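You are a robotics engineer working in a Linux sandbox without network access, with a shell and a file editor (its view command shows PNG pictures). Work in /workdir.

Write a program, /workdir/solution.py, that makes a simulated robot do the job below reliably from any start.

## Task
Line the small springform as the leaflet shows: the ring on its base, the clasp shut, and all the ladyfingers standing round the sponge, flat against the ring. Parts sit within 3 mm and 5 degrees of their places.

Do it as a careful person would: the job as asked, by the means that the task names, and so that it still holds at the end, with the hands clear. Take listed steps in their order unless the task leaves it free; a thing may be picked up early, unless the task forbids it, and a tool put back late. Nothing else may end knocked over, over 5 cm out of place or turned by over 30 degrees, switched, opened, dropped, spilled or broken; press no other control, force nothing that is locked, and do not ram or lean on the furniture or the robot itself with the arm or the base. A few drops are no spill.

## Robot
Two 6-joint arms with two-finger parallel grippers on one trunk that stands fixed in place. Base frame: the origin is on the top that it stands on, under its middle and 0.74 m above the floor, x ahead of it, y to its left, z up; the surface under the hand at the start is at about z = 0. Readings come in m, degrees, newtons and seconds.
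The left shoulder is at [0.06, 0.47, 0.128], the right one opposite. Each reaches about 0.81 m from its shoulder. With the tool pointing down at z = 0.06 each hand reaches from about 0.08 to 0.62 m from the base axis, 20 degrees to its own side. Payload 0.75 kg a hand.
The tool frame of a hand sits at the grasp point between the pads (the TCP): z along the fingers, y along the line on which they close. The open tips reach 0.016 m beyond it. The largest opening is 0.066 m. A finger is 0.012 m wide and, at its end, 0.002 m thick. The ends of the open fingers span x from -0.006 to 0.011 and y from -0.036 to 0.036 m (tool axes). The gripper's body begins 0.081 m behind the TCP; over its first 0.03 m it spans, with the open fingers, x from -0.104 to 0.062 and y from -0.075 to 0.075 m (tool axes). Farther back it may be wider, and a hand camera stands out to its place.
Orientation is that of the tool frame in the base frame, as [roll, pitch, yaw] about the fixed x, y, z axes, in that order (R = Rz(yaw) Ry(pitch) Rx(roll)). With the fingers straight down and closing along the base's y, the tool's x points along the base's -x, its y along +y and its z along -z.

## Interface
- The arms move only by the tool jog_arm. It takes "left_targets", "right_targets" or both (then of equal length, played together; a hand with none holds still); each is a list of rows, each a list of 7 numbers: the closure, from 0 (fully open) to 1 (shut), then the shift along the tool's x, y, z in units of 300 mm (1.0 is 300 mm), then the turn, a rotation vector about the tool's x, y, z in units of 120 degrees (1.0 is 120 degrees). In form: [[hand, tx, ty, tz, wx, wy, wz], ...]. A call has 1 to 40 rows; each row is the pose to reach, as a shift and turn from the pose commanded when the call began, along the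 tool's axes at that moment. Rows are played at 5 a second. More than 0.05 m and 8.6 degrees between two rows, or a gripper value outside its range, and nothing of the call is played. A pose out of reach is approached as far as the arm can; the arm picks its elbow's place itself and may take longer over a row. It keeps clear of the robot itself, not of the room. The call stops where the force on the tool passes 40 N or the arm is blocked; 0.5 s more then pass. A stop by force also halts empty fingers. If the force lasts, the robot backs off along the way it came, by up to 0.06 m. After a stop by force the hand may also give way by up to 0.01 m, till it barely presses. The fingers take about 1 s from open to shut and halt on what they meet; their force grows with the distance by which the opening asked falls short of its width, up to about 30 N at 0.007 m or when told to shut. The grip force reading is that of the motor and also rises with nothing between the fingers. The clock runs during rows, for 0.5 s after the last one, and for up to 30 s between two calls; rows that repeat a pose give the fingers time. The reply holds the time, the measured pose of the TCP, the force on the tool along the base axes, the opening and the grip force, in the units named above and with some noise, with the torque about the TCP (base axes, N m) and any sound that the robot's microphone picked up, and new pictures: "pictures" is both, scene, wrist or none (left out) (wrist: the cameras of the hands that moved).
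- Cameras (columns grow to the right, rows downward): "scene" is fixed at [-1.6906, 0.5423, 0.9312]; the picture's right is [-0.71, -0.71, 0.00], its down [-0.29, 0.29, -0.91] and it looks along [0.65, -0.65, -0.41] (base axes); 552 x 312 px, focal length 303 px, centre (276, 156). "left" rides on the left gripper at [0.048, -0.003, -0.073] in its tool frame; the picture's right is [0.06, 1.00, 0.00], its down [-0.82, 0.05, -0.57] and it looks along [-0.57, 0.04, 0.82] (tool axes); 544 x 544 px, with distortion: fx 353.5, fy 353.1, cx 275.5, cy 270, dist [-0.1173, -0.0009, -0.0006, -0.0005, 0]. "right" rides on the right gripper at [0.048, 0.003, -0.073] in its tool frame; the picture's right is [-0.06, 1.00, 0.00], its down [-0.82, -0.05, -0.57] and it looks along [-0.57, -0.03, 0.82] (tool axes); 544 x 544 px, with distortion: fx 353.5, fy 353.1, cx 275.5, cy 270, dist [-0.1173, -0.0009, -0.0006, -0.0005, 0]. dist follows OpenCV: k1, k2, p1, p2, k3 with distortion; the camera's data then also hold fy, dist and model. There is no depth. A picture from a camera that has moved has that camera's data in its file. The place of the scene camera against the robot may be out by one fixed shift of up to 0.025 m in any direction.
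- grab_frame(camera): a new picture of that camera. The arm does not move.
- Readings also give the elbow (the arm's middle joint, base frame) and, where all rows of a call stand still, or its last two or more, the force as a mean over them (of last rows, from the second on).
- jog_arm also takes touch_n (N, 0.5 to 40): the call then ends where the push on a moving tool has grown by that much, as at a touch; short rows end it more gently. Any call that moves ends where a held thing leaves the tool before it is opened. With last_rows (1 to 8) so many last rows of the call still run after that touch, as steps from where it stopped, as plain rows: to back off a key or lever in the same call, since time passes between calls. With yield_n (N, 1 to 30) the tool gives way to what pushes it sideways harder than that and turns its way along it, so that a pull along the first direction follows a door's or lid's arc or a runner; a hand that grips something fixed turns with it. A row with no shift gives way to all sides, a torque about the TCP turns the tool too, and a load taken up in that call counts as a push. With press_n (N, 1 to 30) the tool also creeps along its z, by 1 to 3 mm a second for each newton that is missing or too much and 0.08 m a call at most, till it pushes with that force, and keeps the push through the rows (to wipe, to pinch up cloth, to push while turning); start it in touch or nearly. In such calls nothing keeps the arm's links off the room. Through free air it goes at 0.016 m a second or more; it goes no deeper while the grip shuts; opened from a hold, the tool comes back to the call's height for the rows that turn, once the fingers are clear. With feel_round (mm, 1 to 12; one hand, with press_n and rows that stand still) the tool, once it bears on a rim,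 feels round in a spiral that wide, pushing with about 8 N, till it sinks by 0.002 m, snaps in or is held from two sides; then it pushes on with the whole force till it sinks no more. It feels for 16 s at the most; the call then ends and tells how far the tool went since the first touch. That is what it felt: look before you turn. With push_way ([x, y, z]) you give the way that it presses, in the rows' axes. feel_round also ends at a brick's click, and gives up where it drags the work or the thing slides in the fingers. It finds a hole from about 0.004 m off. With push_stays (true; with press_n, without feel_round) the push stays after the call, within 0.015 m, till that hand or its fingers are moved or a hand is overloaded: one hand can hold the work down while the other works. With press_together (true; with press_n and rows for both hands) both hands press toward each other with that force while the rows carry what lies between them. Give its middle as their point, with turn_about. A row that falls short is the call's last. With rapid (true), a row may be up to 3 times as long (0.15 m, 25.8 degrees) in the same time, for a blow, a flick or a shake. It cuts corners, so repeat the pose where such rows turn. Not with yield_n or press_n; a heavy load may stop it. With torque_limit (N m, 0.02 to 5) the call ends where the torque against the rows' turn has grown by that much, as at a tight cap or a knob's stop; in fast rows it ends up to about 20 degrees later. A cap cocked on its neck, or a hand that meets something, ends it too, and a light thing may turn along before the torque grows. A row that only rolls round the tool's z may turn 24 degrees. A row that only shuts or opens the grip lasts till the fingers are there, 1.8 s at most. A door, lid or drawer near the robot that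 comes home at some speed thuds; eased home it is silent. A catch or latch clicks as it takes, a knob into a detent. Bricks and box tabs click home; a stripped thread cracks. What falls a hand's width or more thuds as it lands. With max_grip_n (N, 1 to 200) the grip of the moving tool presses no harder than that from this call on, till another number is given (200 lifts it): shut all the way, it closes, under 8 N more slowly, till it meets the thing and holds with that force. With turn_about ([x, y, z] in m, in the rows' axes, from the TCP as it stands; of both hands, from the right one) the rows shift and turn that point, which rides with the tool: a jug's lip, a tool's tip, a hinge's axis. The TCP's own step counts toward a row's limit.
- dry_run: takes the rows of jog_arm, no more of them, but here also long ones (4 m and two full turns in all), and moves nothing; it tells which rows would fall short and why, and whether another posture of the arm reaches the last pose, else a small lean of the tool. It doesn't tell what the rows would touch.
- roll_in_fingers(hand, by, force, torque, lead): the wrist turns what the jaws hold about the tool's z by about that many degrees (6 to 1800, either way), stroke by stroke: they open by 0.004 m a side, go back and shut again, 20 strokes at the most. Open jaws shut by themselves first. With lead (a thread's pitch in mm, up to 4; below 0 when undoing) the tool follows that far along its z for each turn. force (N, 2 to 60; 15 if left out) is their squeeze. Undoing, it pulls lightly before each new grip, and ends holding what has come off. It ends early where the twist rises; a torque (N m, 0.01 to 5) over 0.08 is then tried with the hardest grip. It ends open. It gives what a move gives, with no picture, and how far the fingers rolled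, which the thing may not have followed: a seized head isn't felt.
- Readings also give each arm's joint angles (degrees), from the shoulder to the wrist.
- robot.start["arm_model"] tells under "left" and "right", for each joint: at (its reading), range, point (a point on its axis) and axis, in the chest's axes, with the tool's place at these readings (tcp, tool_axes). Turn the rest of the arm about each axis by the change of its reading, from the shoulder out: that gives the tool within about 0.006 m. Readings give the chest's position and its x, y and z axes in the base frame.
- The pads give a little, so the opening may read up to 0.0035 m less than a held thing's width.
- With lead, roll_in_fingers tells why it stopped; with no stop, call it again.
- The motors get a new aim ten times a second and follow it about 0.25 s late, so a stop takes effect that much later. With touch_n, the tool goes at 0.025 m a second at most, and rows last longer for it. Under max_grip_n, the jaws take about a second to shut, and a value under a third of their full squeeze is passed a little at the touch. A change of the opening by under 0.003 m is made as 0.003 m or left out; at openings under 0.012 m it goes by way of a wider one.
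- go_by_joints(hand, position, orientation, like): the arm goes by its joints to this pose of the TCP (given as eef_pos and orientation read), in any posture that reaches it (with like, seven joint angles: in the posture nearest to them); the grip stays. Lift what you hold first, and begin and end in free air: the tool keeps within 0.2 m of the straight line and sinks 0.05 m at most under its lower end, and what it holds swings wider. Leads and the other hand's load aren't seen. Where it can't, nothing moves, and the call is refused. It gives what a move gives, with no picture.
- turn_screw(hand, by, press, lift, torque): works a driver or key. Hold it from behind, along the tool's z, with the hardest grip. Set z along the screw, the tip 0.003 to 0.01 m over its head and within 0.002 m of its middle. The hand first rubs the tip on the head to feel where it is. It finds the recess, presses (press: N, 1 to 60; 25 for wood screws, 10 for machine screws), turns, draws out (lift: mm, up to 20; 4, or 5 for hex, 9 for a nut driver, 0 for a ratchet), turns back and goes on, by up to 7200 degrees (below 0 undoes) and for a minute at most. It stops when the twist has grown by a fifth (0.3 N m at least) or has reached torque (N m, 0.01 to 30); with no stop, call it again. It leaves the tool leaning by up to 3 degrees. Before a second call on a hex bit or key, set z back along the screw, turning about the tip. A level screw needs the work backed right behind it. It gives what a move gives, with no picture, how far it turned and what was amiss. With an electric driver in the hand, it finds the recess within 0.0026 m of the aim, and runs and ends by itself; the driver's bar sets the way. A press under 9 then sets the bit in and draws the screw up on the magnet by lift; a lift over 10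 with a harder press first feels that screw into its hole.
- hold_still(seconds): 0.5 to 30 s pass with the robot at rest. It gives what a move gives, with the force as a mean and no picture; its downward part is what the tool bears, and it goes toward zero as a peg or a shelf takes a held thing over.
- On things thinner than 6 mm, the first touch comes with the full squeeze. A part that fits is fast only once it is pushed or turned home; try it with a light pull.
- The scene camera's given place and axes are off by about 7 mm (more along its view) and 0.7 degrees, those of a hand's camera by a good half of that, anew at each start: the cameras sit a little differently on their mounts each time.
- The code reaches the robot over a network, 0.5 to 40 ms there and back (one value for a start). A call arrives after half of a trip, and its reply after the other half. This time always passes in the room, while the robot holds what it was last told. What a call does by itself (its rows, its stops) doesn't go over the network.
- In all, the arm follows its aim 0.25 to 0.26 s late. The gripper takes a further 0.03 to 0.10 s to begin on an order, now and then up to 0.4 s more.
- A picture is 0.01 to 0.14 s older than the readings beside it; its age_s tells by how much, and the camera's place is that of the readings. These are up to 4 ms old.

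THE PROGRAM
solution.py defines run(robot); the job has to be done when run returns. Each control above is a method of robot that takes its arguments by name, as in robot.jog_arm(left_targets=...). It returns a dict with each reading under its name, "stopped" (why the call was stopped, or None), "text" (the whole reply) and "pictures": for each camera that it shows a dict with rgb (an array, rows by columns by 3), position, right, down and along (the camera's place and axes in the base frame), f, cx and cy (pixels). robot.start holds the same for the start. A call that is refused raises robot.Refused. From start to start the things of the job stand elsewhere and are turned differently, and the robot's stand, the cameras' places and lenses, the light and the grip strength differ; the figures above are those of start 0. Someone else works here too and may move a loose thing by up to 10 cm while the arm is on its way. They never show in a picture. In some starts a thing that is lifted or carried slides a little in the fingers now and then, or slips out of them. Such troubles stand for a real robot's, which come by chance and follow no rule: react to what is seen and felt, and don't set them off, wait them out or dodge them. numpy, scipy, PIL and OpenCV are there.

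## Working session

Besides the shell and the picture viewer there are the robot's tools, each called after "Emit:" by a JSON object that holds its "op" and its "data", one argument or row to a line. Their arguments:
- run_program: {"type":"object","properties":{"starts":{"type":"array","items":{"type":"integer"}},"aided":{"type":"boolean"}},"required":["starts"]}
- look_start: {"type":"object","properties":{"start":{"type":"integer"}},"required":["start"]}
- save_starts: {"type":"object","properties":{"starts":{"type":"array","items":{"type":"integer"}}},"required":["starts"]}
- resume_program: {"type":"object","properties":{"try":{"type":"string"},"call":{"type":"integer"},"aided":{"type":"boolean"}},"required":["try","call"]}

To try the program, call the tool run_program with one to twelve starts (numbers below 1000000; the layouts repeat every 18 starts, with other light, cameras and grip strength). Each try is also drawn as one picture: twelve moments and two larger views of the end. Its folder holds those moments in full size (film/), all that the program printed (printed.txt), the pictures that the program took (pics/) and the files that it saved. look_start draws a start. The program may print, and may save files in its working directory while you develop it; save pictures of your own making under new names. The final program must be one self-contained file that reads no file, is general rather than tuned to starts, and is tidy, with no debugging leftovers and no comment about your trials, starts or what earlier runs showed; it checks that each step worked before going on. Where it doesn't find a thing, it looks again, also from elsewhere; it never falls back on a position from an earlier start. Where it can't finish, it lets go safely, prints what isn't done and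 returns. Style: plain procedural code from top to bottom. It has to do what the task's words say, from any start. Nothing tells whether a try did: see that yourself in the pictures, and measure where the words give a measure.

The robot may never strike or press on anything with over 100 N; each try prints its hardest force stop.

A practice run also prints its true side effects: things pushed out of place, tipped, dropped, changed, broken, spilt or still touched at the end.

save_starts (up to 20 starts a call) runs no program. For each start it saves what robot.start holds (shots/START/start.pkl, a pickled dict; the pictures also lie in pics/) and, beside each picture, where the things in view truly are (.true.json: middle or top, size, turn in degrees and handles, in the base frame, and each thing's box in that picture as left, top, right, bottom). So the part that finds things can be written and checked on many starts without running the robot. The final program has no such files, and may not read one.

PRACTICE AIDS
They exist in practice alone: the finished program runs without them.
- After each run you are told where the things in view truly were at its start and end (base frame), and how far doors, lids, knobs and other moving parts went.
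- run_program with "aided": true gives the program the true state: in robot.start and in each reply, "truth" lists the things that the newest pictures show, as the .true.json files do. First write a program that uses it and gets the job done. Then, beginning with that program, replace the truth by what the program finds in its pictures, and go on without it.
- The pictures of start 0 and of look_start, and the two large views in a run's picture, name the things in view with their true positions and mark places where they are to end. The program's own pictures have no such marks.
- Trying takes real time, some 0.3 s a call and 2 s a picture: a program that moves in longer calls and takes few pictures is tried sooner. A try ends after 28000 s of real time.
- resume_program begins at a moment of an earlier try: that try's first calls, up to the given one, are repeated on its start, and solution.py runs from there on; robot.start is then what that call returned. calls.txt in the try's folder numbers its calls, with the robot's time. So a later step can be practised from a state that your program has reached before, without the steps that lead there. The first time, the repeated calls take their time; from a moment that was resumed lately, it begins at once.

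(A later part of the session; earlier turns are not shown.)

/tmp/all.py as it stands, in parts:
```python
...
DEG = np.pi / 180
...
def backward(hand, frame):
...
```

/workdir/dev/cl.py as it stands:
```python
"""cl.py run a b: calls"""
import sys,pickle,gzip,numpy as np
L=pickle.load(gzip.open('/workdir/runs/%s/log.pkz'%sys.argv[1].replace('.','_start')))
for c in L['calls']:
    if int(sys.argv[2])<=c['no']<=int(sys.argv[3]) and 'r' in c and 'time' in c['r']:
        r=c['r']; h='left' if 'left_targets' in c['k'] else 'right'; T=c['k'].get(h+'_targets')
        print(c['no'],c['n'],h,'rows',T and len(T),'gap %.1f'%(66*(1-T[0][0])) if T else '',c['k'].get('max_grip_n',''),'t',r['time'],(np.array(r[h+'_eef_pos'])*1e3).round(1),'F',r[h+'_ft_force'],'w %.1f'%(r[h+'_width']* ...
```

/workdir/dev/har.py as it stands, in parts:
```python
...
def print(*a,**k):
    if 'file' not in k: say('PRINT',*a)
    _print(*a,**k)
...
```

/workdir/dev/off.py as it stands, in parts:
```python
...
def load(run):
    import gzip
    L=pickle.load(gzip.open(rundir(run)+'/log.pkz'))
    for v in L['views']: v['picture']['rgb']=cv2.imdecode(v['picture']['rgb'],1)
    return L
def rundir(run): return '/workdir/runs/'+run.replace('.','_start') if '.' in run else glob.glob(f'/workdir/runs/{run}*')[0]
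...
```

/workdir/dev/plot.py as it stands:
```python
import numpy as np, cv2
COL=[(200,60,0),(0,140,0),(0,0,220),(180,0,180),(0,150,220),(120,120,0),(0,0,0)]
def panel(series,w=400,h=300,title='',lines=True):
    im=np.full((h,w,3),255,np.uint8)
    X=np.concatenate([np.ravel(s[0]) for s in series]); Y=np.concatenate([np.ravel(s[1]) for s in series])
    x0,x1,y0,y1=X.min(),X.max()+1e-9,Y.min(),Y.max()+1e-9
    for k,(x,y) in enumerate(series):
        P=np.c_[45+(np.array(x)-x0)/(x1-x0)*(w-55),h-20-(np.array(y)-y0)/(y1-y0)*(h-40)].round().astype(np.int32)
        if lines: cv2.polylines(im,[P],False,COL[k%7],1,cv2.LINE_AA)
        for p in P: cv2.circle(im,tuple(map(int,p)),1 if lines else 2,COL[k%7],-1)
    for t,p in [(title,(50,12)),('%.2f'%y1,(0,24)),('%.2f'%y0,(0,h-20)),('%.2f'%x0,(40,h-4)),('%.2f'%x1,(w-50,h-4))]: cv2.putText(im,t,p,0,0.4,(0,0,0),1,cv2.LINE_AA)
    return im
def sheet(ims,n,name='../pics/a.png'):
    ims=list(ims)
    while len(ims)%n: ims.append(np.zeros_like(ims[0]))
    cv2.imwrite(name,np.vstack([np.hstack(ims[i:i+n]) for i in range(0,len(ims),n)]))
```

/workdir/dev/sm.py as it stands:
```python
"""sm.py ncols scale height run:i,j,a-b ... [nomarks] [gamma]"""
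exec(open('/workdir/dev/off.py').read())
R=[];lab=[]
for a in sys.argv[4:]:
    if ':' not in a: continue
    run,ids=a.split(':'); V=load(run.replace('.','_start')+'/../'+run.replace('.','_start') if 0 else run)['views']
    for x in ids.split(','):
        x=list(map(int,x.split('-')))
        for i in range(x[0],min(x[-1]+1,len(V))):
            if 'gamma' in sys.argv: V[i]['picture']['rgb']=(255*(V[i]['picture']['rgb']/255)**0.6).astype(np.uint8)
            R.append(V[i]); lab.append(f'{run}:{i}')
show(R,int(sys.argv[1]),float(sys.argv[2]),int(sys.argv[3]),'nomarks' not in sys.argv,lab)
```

```bash
cd /workdir/dev; python3 cl.py 033.46 460 471 | cut -c1-140;  python3 cl.py 033.46 565 571 | cut -c1-140; grep "\[c\(45[6-9]\|46[0-9]\|56[4-9]\) " ../runs/033_start46/say.txt | grep -v "fit ladyfinger [1-9] \|FAIL" | cut -c1-140 | tail -32; python3 sm.py 4 0.7 544 033.46:157,158,159,160,191,192,193,194
```

```text
461 jog_arm right rows 4 gap 0.0  t 582.9 [ 86.  -37.4  85. ] F [0.5, 1.9, 3.1] w 9.1 7.8 ["right joints allow a turn about the tool's z of:
462 jog_arm right rows 2 gap 19.6 6.225 t 584.0 [ 85.  -37.9  84.1] F [-0.8, -0.2, 2.5] w 19.2 0.0 ["right joints allow a turn about the too
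463 jog_arm right rows 6 gap 19.6  t 585.7 [ 84.9 -40.2 132. ] F [1.1, 2.2, -3.0] w 19.2 0.1 ["right joints allow a turn about the tool's z 
465 jog_arm right rows 15 gap 26.0  t 589.7 [ 357.  -218.3  139.8] F [-5.9, -5.0, -1.9] w 26.2 0.0 ["right joints allow a turn about the too
467 jog_arm right rows 6 gap 26.0  t 591.7 [ 362.9 -213.9  113.4] F [0.5, 1.2, 3.3] w 26.2 0.2 ["right joints allow a turn about the tool's 
469 jog_arm right rows 4 gap 20.0  t 593.3 [ 361.3 -215.9   90.6] F [0.9, 1.6, 3.4] w 21.1 0.1 ["right joints allow a turn about the tool's 
470 jog_arm right rows 1 gap 11.0 200.0 t 594.2 [ 362.3 -217.1   89.9] F [0.8, 0.8, 3.3] w 11.0 0.0 ["right joints allow a turn about the to
471 jog_arm right rows 2 gap 0.0 6.225 t 595.6 [ 362.2 -217.3   89.6] F [0.2, 1.6, 2.5] w 0.0 5.7 ["right joints allow a turn about the tool
565 jog_arm right rows 15 gap 26.0  t 750.9 [ 369.6 -286.4  136.4] F [-7.8, -2.5, -1.8] w 26.2 0.0 ["right joints allow a turn about the too
567 jog_arm right rows 6 gap 26.0  t 752.8 [ 378.5 -284.2  110. ] F [0.9, 1.4, 3.3] w 26.2 0.0 ["right joints allow a turn about the tool's 
569 jog_arm right rows 4 gap 20.0  t 754.3 [ 378.6 -286.7   89.7] F [1.5, 0.4, 3.5] w 20.2 0.0 ["right joints allow a turn about the tool's 
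570 jog_arm right rows 1 gap 11.0 200.0 t 755.3 [ 377.8 -287.    88.8] F [2.5, 1.5, 2.2] w 11.3 0.0 ["right joints allow a turn about the to
571 jog_arm right rows 2 gap 0.0 6.225 t 756.4 [ 377.7 -287.1   88.6] F [0.5, 0.4, 2.4] w 0.0 0.2 ["right joints allow a turn about the tool
[c457 v154 t580] move right [ 85.1 -45.9  93.2] yaw 70 err [-0.4 -1.6 -2. ] [-0.5 -0.1  0.2] F [1.9, -0.9, -5.8] w 9.1
[c458 v155 t580]   fit base OK n91 q0.95 chi3 d0.5 (136.7 -68.5 0.2 yaw -84.3 lean 0.0) 
[c458 v155 t580]    CHECK ladyfinger 9 r 54.8 az -73.2 z 54.2 out 0.4 tang -0.3 yaw -1.9 TRUE r 55.1 az -71.8 z 55 tilt 1 yaw -4.2 dtool 1.4
[c459 v155 t581] move right [ 85.2 -45.8  90.3] yaw 70 err [0.1 1.9 0.9] [ 0.7 -0.4  0.2] F [0.0, -3.4, 2.5] w 9.1
[c460 v156 t581]   fit base OK n91 q0.95 chi1 d0.2 (136.7 -68.6 0.2 yaw -84.3 lean 0.0) 
[c460 v156 t581]    CHECK ladyfinger 9 r 55.4 az -77.5 z 54.3 out 0.1 tang 0.8 yaw 2.4 TRUE r 56.6 az -76.7 z 55 tilt 1 yaw 0.7 dtool 0.8 1.
[c461 v156 t583] move right [ 85.2 -45.8  85. ] yaw 70 err [-0.5 -0.5  0.3] [-0.  -0.3  0.2] F [0.5, 1.9, 3.1] w 9.1
[c462 v156 t584] grip right (19.6, 6.225) {} w 19.2 f 0.0 F [-0.8, -0.2, 2.5]
[c463 v156 t586] move right [ 83.6 -46.8 135. ] yaw 70 err [-0.4 -2.7 -2.2] [-0.6 -0.   0.2] F [1.1, 2.2, -3.0] w 19.2
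[c464 v157 t586]   fit base OK n100 q0.88 chi0 d0.2 (136.7 -68.6 0.2 yaw -84.3 lean 0.0) 
[c464 v157 t586]    CHECK ladyfinger 9 r 54.8 az -74.3 z 49.2 out 0.1 tang -0.1 yaw 1.6 TRUE r 55.4 az -72.8 z 49 tilt 0 yaw -3.2 dtool 1.4 
[c465 v157 t590] move right [ 354.5 -227.9  132.9] yaw 10 err [-5.6  5.2  5.9] [ 2.7  0.7 -0.1] F [-5.9, -5.0, -1.9] w 26.2
[c466 v158 t590]   fit rack OK n195 q0.85 chi2 d0.6 (321.1 -216.8 -0.1 yaw -79.5 lean 0.1) 
[c466 v158 t590]   fit ladyfinger 10 OK n50 q1.00 chi0 d0.4 (17.8 27.7 52.0 yaw 90.3 lean 0.1) rack
[c466 v158 t590]   fit ladyfinger 11 OK n44 q1.00 chi1 d0.6 (53.6 27.6 52.0 yaw 90.0 lean 0.1) rack
[c467 v158 t592] move right [ 355.4 -228.4  109.9] yaw 11 err [-0.2  9.8  2.4] [ 1.9  1.  -0.6] F [0.5, 1.2, 3.3] w 26.2
[c468 v159 t592]   fit rack OK n182 q0.86 chi2 d0.6 (321.2 -216.7 -0.1 yaw -79.5 lean 0.1) 
[c468 v159 t592]   fit ladyfinger 10 OK n54 q1.00 chi0 d0.1 (17.8 27.6 52.0 yaw 90.1 lean 0.2) rack
[c469 v159 t593] !! None ['heard: crash']
[c469 v159 t593] move right [ 355.6 -228.4   87.9] yaw 11 err [-1.7  7.2  1.5] [ 1.4  1.2 -0.7] F [0.9, 1.6, 3.4] w 21.1
[c564 v191 t747]   fit base OK n107 q0.93 chi0 d0.3 (131.1 -78.6 0.1 yaw -83.9 lean 0.1) 
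[c564 v191 t747]   fit ladyfinger 11 OK n68 q0.99 chi0 d0.4 (50.6 -15.5 44.7 yaw 74.6 lean 0.3) ring
[c564 v191 t747]   fit ladyfinger 11 OK n68 q0.97 chi0 d0.2 (50.5 -15.7 45.3 yaw 74.5 lean 0.2) ring
[c564 v191 t747]    CHECK ladyfinger 11 r 54.4 az -16.9 z 49.1 out 0.2 tang -0.1 yaw 1.4 TRUE r 53.3 az -17.3 z 49 tilt 0 yaw 1.3 dtool 0.4 
[c565 v191 t751] move right [ 365.6 -301.1  133. ] yaw 10 err [-6.8  9.5  3.5] [3.3 0.8 0.4] F [-7.8, -2.5, -1.8] w 26.2
[c566 v192 t751]   fit rack OK n163 q0.92 chi3 d3.0 (320.4 -219.0 -0.1 yaw -79.9 lean 0.1) 
[c566 v192 t751]   fit ladyfinger 12 OK n51 q1.00 chi1 d0.6 (89.7 27.5 52.0 yaw 90.0 lean 0.2) rack
[c567 v192 t753] move right [ 367.  -301.6  110. ] yaw 10 err [ 0.4 12.  -0.1] [2.5 1.5 0.1] F [0.9, 1.4, 3.3] w 26.2
[c568 v193 t753]   fit rack OK n130 q0.91 chi2 d0.6 (320.7 -218.9 -0.1 yaw -79.9 lean 0.1) 
[c568 v193 t753]   fit ladyfinger 12 OK n48 q1.00 chi0 d0.1 (89.6 27.3 52.0 yaw 89.7 lean 0.2) rack
[c569 v193 t754] !! None ['heard: crash']
[c569 v193 t754] move right [ 367.2 -301.5   88. ] yaw 10 err [0.8 8.6 1.4] [ 1.9  0.9 -0.6] F [1.5, 0.4, 3.5] w 20.2
```

```bash
cd /workdir/dev; cat > e9.py <<'E'
exec(open('/workdir/dev/off.py').read())
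import gzip
L=pickle.load(gzip.open(rundir(sys.argv[1])+'/log.pkz'))
for a,c in zip(L['calls'],L['calls'][1:]):
    if int(sys.argv[2])<=a['no']<=int(sys.argv[3]) and a['n']=='jog_arm':
        t=c['snap']['tabs']; h='right' if 'right_targets' in a['k'] else 'left'
        print(a['no'],'q',(t['joints'][h]/DEG).round(0),'q-aim',((t['joints'][h]-backward(h,t['aim'][h]))/DEG).round(1),'sag',(t['sag'][h]/DEG).round(1),a['r'][h+'_ft_force'],(np.array(a['r'][h+'_eef_pos'])*1e3).round())
E
python3 e9.py 033.46 425 469; grep "move left" ../runs/033_start46/say.txt | sed -n '/c10[3-9]\|c11[0-9]/p' | cut -c1-110
```

```text
425 q [84. 20. 82. -1. 77. 43.] q-aim [ 1.1 -1.  -1.2 -1.9 -0.3  0.1] sag [ 0.8 -0.4 -0.7 -1.3 -0.4  0.1] [-0.6, 0.7, 4.1] [112. -19. 128.]
427 q [84. 21. 84.  0. 74. 43.] q-aim [ 0.5 -1.  -1.  -1.9 -0.4  0.1] sag [ 0.8 -0.4 -0.6 -1.6 -0.5  0.1] [0.5, 0.2, 3.4] [108. -16. 111.]
429 q [84. 22. 85.  1. 71. 45.] q-aim [ 0.2 -0.8 -1.3 -1.6 -0.1 -0.1] sag [ 0.6 -0.3 -0.8 -1.6 -0.3  0.1] [0.8, 0.9, 2.0] [107. -15.  93.]
431 q [84. 22. 86.  1. 71. 45.] q-aim [ 0.2  0.4 -1.5 -1.9  0.1  0.1] sag [ 0.5 -0.2 -0.9 -1.6 -0.2  0.1] [1.7, 9.0, 1.0] [107. -14.  91.]
433 q [84. 22. 87.  0. 69. 45.] q-aim [ 0.1 -1.1 -1.  -2.  -0.4  0.3] sag [ 0.4 -0.4 -0.7 -1.6 -0.4  0.1] [0.7, 3.1, 5.5] [106. -15.  85.]
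434 q [84. 22. 87.  0. 69. 45.] q-aim [ 0.2 -1.  -0.8 -2.  -0.6  0.4] sag [ 0.4 -0.4 -0.7 -1.6 -0.4  0.1] [1.0, 1.9, 3.2] [106. -16.  84.]
435 q [84. 20. 81.  0. 78. 45.] q-aim [ 0.7  0.7 -0.3 -2.  -0.4  0.3] sag [ 0.4 -0.1 -0.7 -1.6 -0.3  0.1] [0.8, -0.4, -5.4] [106. -16. 131.]
437 q [45.  8. 96. -0. 71. 36.] q-aim [ 0.9 -0.7 -0.9  0.4 -0.3 -0.1] sag [ 0.6 -0.7 -0.6 -1.  -0.4 -0.2] [-6.5, -5.8, -1.8] [ 349. -180.  141.]
439 q [45. 11. 98. -1. 67. 36.] q-aim [ 0.7 -1.1 -1.5  0.5 -0.4 -0.5] sag [ 0.5 -0.6 -0.9 -0.4 -0.5 -0.2] [1.0, 1.8, 4.1] [ 355. -181.  112.]
441 q [ 44.  13. 100.  -1.  64.  36.] q-aim [ 0.6 -0.9 -1.9  0.7  0.1 -0.5] sag [ 0.4 -0.4 -1.3  0.2 -0.2 -0.2] [1.1, 2.7, 3.4] [ 356. -183.   90.]
442 q [ 44.  13. 100.  -1.  64.  36.] q-aim [ 0.6 -0.9 -1.8  0.7 -0.  -0.5] sag [ 0.4 -0.4 -1.3  0.2 -0.2 -0.2] [0.3, 0.6, 2.8] [ 355. -184.   89.]
443 q [ 44.  13. 100.  -1.  64.  36.] q-aim [ 0.6 -0.9 -1.8  0.6  0.  -0.5] sag [ 0.4 -0.4 -1.3  0.2 -0.2 -0.2] [1.0, 1.0, 5.2] [ 355. -184.   89.]
444 q [44.  9. 89. -1. 80. 36.] q-aim [ 0.2  0.3 -0.3  0.6 -0.7 -0.8] sag [ 0.4 -0.3 -0.9  0.3 -0.4 -0.4] [0.2, -1.4, -5.6] [ 354. -184.  174.]
446 q [86. 15. 81. -3. 85. 16.] q-aim [ 0.7 -1.   0.6 -1.9 -1.1  0.7] sag [ 0.7 -0.4 -0.3 -0.3 -0.7  0.1] [-0.3, -10.0, -3.0] [ 99. -43. 173.]
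448 q [86. 17. 87. -3. 77. 16.] q-aim [ 0.9 -0.9 -1.  -1.9 -0.3  0.5] sag [ 0.7 -0.3 -0.5 -0.9 -0.6  0.1] [-0.3, 1.8, 3.5] [ 98. -40. 128.]
450 q [86. 18. 89. -2. 74. 17.] q-aim [ 0.1 -0.9 -0.9 -2.2 -0.5 -0. ] sag [ 0.5 -0.3 -0.5 -1.5 -0.6  0.2] [1.2, 2.6, 3.8] [ 93. -38. 111.]
452 q [87. 19. 90. -1. 72. 18.] q-aim [ 0.2 -0.9 -1.2 -2.2 -0.3  0.2] sag [ 0.4 -0.3 -0.7 -1.8 -0.5  0.2] [0.5, 1.7, 3.6] [ 90. -36.  94.]
454 q [87. 19. 91. -1. 71. 18.] q-aim [ 0.  -0.9 -1.2 -1.9 -0.2 -0.2] sag [ 0.3 -0.3 -0.7 -1.8 -0.4  0.1] [1.1, 0.0, 2.0] [ 88. -37.  90.]
456 q [87. 19. 91. -1. 70. 19.] q-aim [ 0.  -0.8 -1.2 -1.9 -0.2  0.3] sag [ 0.3 -0.3 -0.8 -2.  -0.4  0.1] [0.9, 2.2, 2.9] [ 88. -37.  85.]
457 q [87. 19. 91. -2. 71. 19.] q-aim [ 0.2  0.5 -0.2 -2.1 -0.4  0.4] sag [ 0.4 -0.2 -0.6 -2.  -0.3  0.1] [1.9, -0.9, -5.8] [ 86. -38.  91.]
459 q [87. 19. 91. -2. 70. 19.] q-aim [ 0.2 -1.  -0.1 -2.1 -0.8  0.4] sag [ 0.4 -0.3 -0.6 -2.  -0.7  0.1] [0.0, -3.4, 2.5] [ 87. -35.  91.]
461 q [87. 20. 91. -2. 70. 19.] q-aim [ 0.1 -1.  -0.9 -2.1 -0.5  0.4] sag [ 0.4 -0.4 -0.5 -2.  -0.7  0.1] [0.5, 1.9, 3.1] [ 86. -37.  85.]
462 q [87. 19. 91. -1. 70. 19.] q-aim [ 0.1 -1.  -0.7 -1.8 -0.7  0.3] sag [ 0.4 -0.4 -0.5 -2.  -0.7  0.1] [-0.8, -0.2, 2.5] [ 85. -38.  84.]
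463 q [87. 17. 86. -1. 79. 19.] q-aim [ 0.2  0.2  0.4 -1.9 -0.7  0.2] sag [ 0.4 -0.4 -0.2 -2.  -0.6  0.1] [1.1, 2.2, -3.0] [ 85. -40. 132.]
465 q [ 40.   5. 101.   0.  70.  31.] q-aim [ 0.3 -1.  -0.1  0.8 -0.8 -1.1] sag [ 0.2 -1.   0.1 -1.4 -0.8 -0.5] [-5.9, -5.0, -1.9] [ 357. -218.  140.]
467 q [ 40.   8. 102.   1.  66.  31.] q-aim [ 0.4 -1.  -1.6  1.  -0.4 -1.2] sag [ 0.2 -0.6 -0.5 -0.8 -0.7 -0.5] [0.5, 1.2, 3.3] [ 363. -214.  113.]
469 q [ 40.  10. 104.   1.  63.  31.] q-aim [ 0.4 -0.7 -1.8  1.3 -0.  -1. ] sag [ 0.2 -0.3 -1.1 -0.2 -0.4 -0.5] [0.9, 1.6, 3.4] [ 361. -216.   91.]
[c103 v36 t130] move left [349.1 116.1  46.2] yaw 3 err [-0.8  2.   1.5] [ 0.  -0.   0.1] F [2.8, -1.1, 2.8] w
[c105 v36 t133] move left [314.1 103.4  45.7] yaw 3 err [ 2.2 -0.2  0.9] [ 0.2 -0.4  0.1] F [7.1, -7.6, -2.0] 
[c106 v36 t135] move left [280.3  88.6  45.7] yaw 3 err [2.4 1.4 0.7] [ 0.3 -0.5  0.1] F [6.0, -7.7, -1.1] w 2
[c107 v36 t136] move left [246.5  73.8  45.7] yaw 3 err [1.3 1.7 0.7] [-0.  -0.6  0.3] F [6.7, -8.0, -0.8] w 2
[c108 v36 t138] move left [212.7  59.   45.7] yaw 3 err [1.6 1.3 0.8] [ 0.  -0.3 -0. ] F [-1.0, 10.0, 1.7] w 2
[c109 v36 t140] move left [178.9  44.2  45.7] yaw 3 err [ 2.  -0.9  0.8] [-0.1 -0.4  0.4] F [0.3, 8.4, 4.0] w 
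[c110 v36 t142] move left [169.9  13.8  45.7] yaw 3 err [-2.6 -0.4  0.7] [ 0.3 -0.3 -0.2] F [0.0, 12.8, 4.5] w
[c111 v36 t143] move left [158.9 -15.8  45.7] yaw 3 err [-1.3  1.8  0.8] [ 0.2 -0.3 -0.2] F [0.4, 12.7, 4.7] w
[c113 v36 t146] move left [152.1 -16.  110. ] yaw 3 err [-0.2 -0.4 -5.3] [ 0.8  0.2 -0.2] F [0.3, -1.2, -4.7] 
[c115 v37 t147] move left [153.3 -17.9 135. ] yaw 2 err [-1.  -0.5 -2.7] [-0.1  0.1 -0.1] F [0.8, -0.1, -4.7] 
[c116 v37 t152] move left [290. 440. 230.] yaw 0 err [-2.2 -1.  -0.2] [-1.3  0.  -0.5] F [-3.5, -0.7, -5.1] w 
```

```bash
cd /workdir/dev && wc -l p*.py && cat p1_core.py
```

```text
  317 p1_core.py
  434 p2_vision.py
  170 p3_find.py
  201 p4_pan.py
  423 p5_line.py
   12 pc.py
   16 plot.py
 1573 total
"""Line a small springform: ring on the base, clasp shut, twelve ladyfingers round the sponge.

The left hand sets the ring on the base, shuts the clasp and brings the pan within reach of the
right hand, which stands the ladyfingers in it. The arms' readings are off by some degrees, so
every picture is matched against outlines of the parts, and one Kalman filter keeps track of the
arms' errors and of where the parts are.

Lengths are in mm, angles in radians, and poses are 4 x 4 matrices.
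"""
import cv2
import numpy as np
from scipy.spatial.transform import Rotation

DEG = np.pi / 180
HANDS = ("left", "right")
SIDE = {"left": -1, "right": 1}

# The arms
UPPER_ARM, ELBOW_OFFSET, FOREARM, HAND_LENGTH = 300.0, 59.5, 300.0, 199.8
MAX_STRETCH, SHOULDER_CLEARANCE = 598.0, 178.0
JOINT_LOW = np.array([-171, -100, 5, -171, -101, -171]) * DEG
JOINT_HIGH = np.array([171, 68, 174, 171, 123, 171]) * DEG
JOINT_FRICTION = np.array([0.24, 0.60, 0.40, 0.18, 0.15, 0.28]) * DEG
JOINT_SAG = np.array([0, 0.3, 0.7, 0, 0.1, 0]) * DEG
FULL_OPENING = 66.0
FINGERTIP, PAD_MIDDLE = 15.0, 4.0

# The parts
FLANGE_RADIUS, FLANGE_TOP, FLOOR_TOP = 70.0, 3.0, 9.0
SPONGE_RADIUS, SPONGE_TOP = 48.0, 30.0
RING_INSIDE, BEAD_RADIUS, BEAD, RING_HEIGHT = 61.3, 63.3, 1.3, 52.0
CLASP_PIVOT = (12.0, -68.6, 28.0)
BISCUIT_HALF = np.array([14.0, 5.0, 40.0])
RACK_HALF, RACK_FLOOR, SOCKET_TOP = np.array([110.0, 55.0]), 12.0, 30.0
SOCKETS = [(x, y) for y in (-28.0, 28.0) for x in (-90.0, -54.0, -18.0, 18.0, 54.0, 90.0)]
BISCUITS = ["ladyfinger %d" % (k + 1) for k in range(len(SOCKETS))]
THINGS = ["base", "ring", "lever", "rack", "left fingers", "right fingers"] + BISCUITS

# How the job is done
CRUISING_HEIGHT, CARRYING_HEIGHT = 135.0, 178.0
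WALL_GRIP_HEIGHT, BISCUIT_GRIP_HEIGHT = 43.0, 36.0
SLOT_RADIUS = 55.0
SLOTS = dict(zip(BISCUITS, (45 + 30 * np.arange(12)) * DEG))
ROOM_FOR_LAST = dict(zip(BISCUITS, (0.7, 0.45, 0.2, 0, 0, 0, 0, 0, -0.25, -0.5, -0.75, 0)))
PAN_REACH, POST_RADIUS, EDGE_GAP = 470.0, 85.0, 37.0
OVERHEAD = np.array([0, 0, 300.0])
ANY_ANGLE, SHUT = np.arange(0, 91, 2), [0]
FROM_ABOVE, OFF_CENTRE, ASLANT = (18, 12, 6, 0, -6, -12, -20, -30, -40), (0, -10, 10, -20), (-15, -25, -5, -40)
SEARCH_PLACES = {"base": [(300, 70), (300, 270), (220, -20), (300, 450)],
                 "ring": [(310, 310), (300, 120), (320, 480), (200, 200)],
                 "rack": [(330, -240), (280, -80), (320, -420)]}

# An arm's errors: joint offsets, bending, its stand, the camera's mount and what is left over
OFFSETS, BENDING, STAND, MOUNT, SLACK = (slice(k, k + 6) for k in range(0, 30, 6))
SLACK_SIGMA = np.array([0.8] * 3 + [0.25 * DEG] * 3)
ARM_SIGMA = np.r_[np.array([1.5, 1.5, 1.5, 2.5, 2.5, 2.5]) * DEG, [0.7 * DEG] * 6,
                  [2.0] * 3, [0.3 * DEG] * 3, [5.0] * 3, [0.4 * DEG] * 3, SLACK_SIGMA]
INDEX = {"left": np.arange(30), "right": np.arange(30, 60)}
INDEX.update({name: 60 + 6 * k + np.arange(6) for k, name in enumerate(THINGS)})

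# What the program knows while it runs
belief = np.zeros(60 + 6 * len(THINGS))
spread = np.zeros((len(belief), len(belief)))
parent, anchor, sounds, full_squeezes = {}, {}, [], []
joints, width, squeeze, opening, aim, sag, mount, last_look, taken_at = ({} for _ in range(9))


class Trouble(Exception):
    """A step did not work."""


# ---------------------------------------------------------------- poses and kinematics

def pose(shift=(0, 0, 0), turn=(0, 0, 0)):
    frame = np.eye(4)
    frame[:3, :3] = cv2.Rodrigues(np.array(turn, float))[0]
    frame[:3, 3] = shift
    return frame


def nudge(six):
    return pose(six[:3], six[3:])


def twist(frame):
    return np.r_[frame[:3, 3], Rotation.from_matrix(frame[:3, :3]).as_rotvec()]


def inverse(frame):
    return np.linalg.inv(frame)


def apply(frame, points):
    return np.asarray(points, float) @ frame[:3, :3].T + frame[:3, 3]


def unit(vectors):
    return vectors / np.maximum(np.linalg.norm(vectors, axis=-1, keepdims=True), 1e-9)


def wrap(angle):
    return (angle + np.pi) % (2 * np.pi) - np.pi


def bearing(vector):
    return np.arctan2(vector[1], vector[0])


def heading(frame):
    return bearing(frame[:2, 0])


def lean(frame):
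    return np.arccos(np.clip(frame[2, 2], -1, 1))


def flat(x, y, z=0.0, yaw=0.0):
    return pose((x, y, z), (0, 0, yaw))


def raised(frame, height):
    return flat(0, 0, height) @ frame


def pointing_down(x, y, z, yaw, pitch=0.0):
    return flat(x, y, z, yaw) @ pose(turn=(0, np.pi + pitch, 0))


def shoulder(hand):
    return np.array([60.0, -470.0 * SIDE[hand], 128.0])


def forward(hand, q):
    return (pose(shoulder(hand), (0, 0, q[0])) @ pose(turn=(0, q[1], 0))
            @ pose((ELBOW_OFFSET, 0, UPPER_ARM), (0, q[2], 0)) @ pose((0, 0, FOREARM), (0, 0, q[3]))
            @ pose(turn=(0, q[4], 0)) @ pose((0, 0, HAND_LENGTH), (0, 0, q[5])))


def wrist_of(hand, frame):
    return frame[:3, 3] - HAND_LENGTH * frame[:3, 2] - shoulder(hand)


def backward(hand, frame):
    wrist = wrist_of(hand, frame)
    upper, kink = np.hypot(ELBOW_OFFSET, UPPER_ARM), np.arctan2(ELBOW_OFFSET, UPPER_ARM)
    bend = np.arccos(np.clip((wrist @ wrist - upper ** 2 - FOREARM ** 2) / (2 * upper * FOREARM), -1, 1))
    swing = bearing(wrist)
    lift = (np.arctan2(np.hypot(*wrist[:2]), wrist[2]) - kink
            - np.arctan2(FOREARM * np.sin(bend), upper + FOREARM * np.cos(bend)))
    rest = pose(turn=(0, -lift - bend - kink, 0)) @ pose(turn=(0, 0, -swing)) @ frame
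    return np.array([swing, lift, bend + kink, bearing(rest[:2, 2]), lean(rest),
                     np.arctan2(rest[2, 1], -rest[2, 0])])


def tool_pose(hand, q=None, state=belief):
    """Where the tool truly is at these joint readings."""
    q = joints[hand] if q is None else q
    errors = state[INDEX[hand]]
    give, slope = errors[BENDING], np.sin(q[1] + q[2])
    bent = [0, give[0] * (np.sin(q[1] + 0.2) + slope - 1), give[1] * (slope - 1),
            give[2] * np.sin(q[3]) + 0.3 * give[3] * np.sin(q[5]),
            give[4] * np.sin(q[1] + q[2] + q[4]) + 0.3 * give[5] * np.cos(q[5]), 0]
    return nudge(errors[STAND]) @ forward(hand, q + errors[OFFSETS] + bent) @ nudge(errors[SLACK])


def camera_pose(hand, state=belief):
    return tool_pose(hand, state=state) @ mount[hand] @ nudge(state[INDEX[hand]][MOUNT])


def reading_for(hand, goal):
    """The tool pose that is read when the tool is truly at the goal."""
    reading = goal
    for _ in range(5):
        q = backward(hand, reading)
        reading = goal @ inverse(tool_pose(hand, q)) @ forward(hand, q)
    return reading


def in_reach(hand, goal, margin=0.0):
    reading = reading_for(hand, goal)
    q = backward(hand, reading)
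    beside = reading[:3, 3] - shoulder(hand)
    return bool(np.linalg.norm(wrist_of(hand, reading)) < MAX_STRETCH - margin
                and (beside[2] > -10 or np.linalg.norm(beside[:2]) > SHOULDER_CLEARANCE + 2 * margin)
                and np.all(q > JOINT_LOW + margin * DEG / 2) and np.all(q < JOINT_HIGH - margin * DEG / 2))


# ---------------------------------------------------------------- where things are

def place_of(name, state=belief):
    if name is None:
        return np.eye(4)
    if name in HANDS:
        return tool_pose(name, state=state)
    return place_of(parent[name], state) @ anchor[name] @ nudge(state[INDEX[name]])


def relative(name, other):
    return inverse(place_of(other)) @ place_of(name)


def loosen(name, mm, degrees, pivot=np.eye(4)):
    """Allow that a thing has moved by about this much along and about the axes of a pivot on it."""
    sigma = np.r_[np.broadcast_to(mm, 3), np.broadcast_to(degrees, 3) * DEG]
    axes = pivot[:3, :3]
    effect = np.block([[axes, np.cross(pivot[:3, 3], axes.T).T], [0 * axes, axes]]) * sigma
    spread[np.ix_(INDEX[name], INDEX[name])] += effect @ effect.T


def attach(name, holder, frame, mm, degrees):
    """From now on the thing is taken to ride on the holder (None: the table) at this pose."""
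    parent[name], anchor[name] = holder, frame
    belief[INDEX[name]] = 0
    spread[INDEX[name], :] = 0
    spread[:, INDEX[name]] = 0
    loosen(name, mm, degrees)


def riders(name):
    """The thing and all that rides on it."""
    return [name] + [rider for other in parent if parent[other] == name for rider in riders(other)]


def carriers(name):
    """The thing and all that it rides on."""
    return [name] + (carriers(parent[name]) if parent.get(name) else [])


def remember():
    return belief.copy(), spread.copy(), dict(parent), dict(anchor)


def recall(memory):
    belief[:], spread[:] = memory[:2]
    for table, kept in zip((parent, anchor), memory[2:]):
        table.clear()
        table.update(kept)


# ---------------------------------------------------------------- moving

def take_readings(reply):
    for hand in HANDS:
        turn = Rotation.from_euler("xyz", reply[hand + "_orientation"], degrees=True).as_rotvec()
        joints[hand] = backward(hand, pose(np.array(reply[hand + "_eef_pos"]) * 1000, turn))
        width[hand], squeeze[hand] = reply[hand + "_width"] * 1000, reply[hand + "_finger_force"]
    sounds.extend(line for line in reply["text"].splitlines() if line.startswith("heard"))


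def play(robot, hand, path, **options):
    """Play commanded tool poses, five a second. A stop on the way raises Trouble."""
    while path:
        steps = []
        for frame in path[:40]:
            step = twist(inverse(aim[hand]) @ frame)
            if np.linalg.norm(step[3:]) > 160 * DEG:
                break
            steps.append(step)
        closure = 1 - opening[hand] / FULL_OPENING
        rows = [np.r_[closure, step[:3] / 300, step[3:] / (120 * DEG)].tolist() for step in steps]
        reply = robot.jog_arm(**{hand + "_targets": rows}, **options)
        aim[hand], path = path[len(rows) - 1], path[len(rows):]
        take_readings(reply)
        if reply["stopped"] or "out of reach" in reply["text"]:
            aim[hand] = forward(hand, joints[hand] - sag[hand])
            raise Trouble("the %s arm was stopped: %s" % (hand, reply["stopped"] or "out of reach"))


def path_to(hand, command, stride):
    """Commanded poses on a straight line to these joint angles; the wrist turns as its joints allow."""
    begin, end = backward(hand, aim[hand]), forward(hand, command)[:3, 3]
    fine = [forward(hand, begin + part * (command - begin)) for part in np.linspace(0, 1, 9)]
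    turn = 8 * max(np.linalg.norm(twist(inverse(a) @ b)[3:]) for a, b in zip(fine, fine[1:]))
    count = int(max(np.linalg.norm(end - aim[hand][:3, 3]) / stride, turn / (7.5 * DEG))) + 1
    path = []
    for part in np.arange(1, count + 1) / count:
        frame = forward(hand, begin + part * (command - begin))
        frame[:3, 3] = (1 - part) * aim[hand][:3, 3] + part * end
        path.append(frame)
    return path


def joint_moves(hand, goal, tip):
    """Joint changes toward the goal. Joints that need to turn too little to come unstuck stay,
    and the others make up for them at the tip, a point in the tool's frame."""
    q = joints[hand]
    target = backward(hand, reading_for(hand, goal))
    if np.abs(target - q).max() > 10 * DEG:
        return target - q
    there = inverse(tool_pose(hand, target) @ pose(tip))
    effect = np.array([twist(there @ tool_pose(hand, target + step) @ pose(tip)) for step in np.eye(6) * 1e-5]).T
    effect *= np.array([1, 1, 1, 30, 30, 30])[:, None] / 1e-5
    moves, free = target - q, np.ones(6, bool)
    for least in ([0, 0, 0, 0.6, 0, 0.9], [0.025, 0.03, 0.03, 0, 0.03, 0]):
        free &= np.abs(moves) > np.array(least) * DEG
        moves = np.zeros(6)
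        moves[free] = np.linalg.lstsq(effect[:, free], effect @ (target - q), rcond=None)[0]
    return moves


def move(robot, hand, goal, stride=25.0, tip=(0, 0, FINGERTIP), rest=1):
    """Go straight to a true tool pose, aiming past it by the joints' friction and sag."""
    if not in_reach(hand, goal):
        raise Trouble("the %s hand cannot reach %s" % (hand, np.round(goal[:3, 3])))
    moves = joint_moves(hand, goal, tip)
    target = joints[hand] + moves
    command = np.where(moves != 0, target - sag[hand] + JOINT_FRICTION * np.sign(moves), backward(hand, aim[hand]))
    path = path_to(hand, command, stride)
    play(robot, hand, path + path[-1:] * rest)
    sag[hand] = sag[hand] + 0.6 * np.clip(joints[hand] - target, -DEG, DEG) * (moves != 0)


def grip(robot, hand, gap, force=200.0, rows=2):
    opening[hand] = gap
    play(robot, hand, [aim[hand]] * rows, max_grip_n=force)
```

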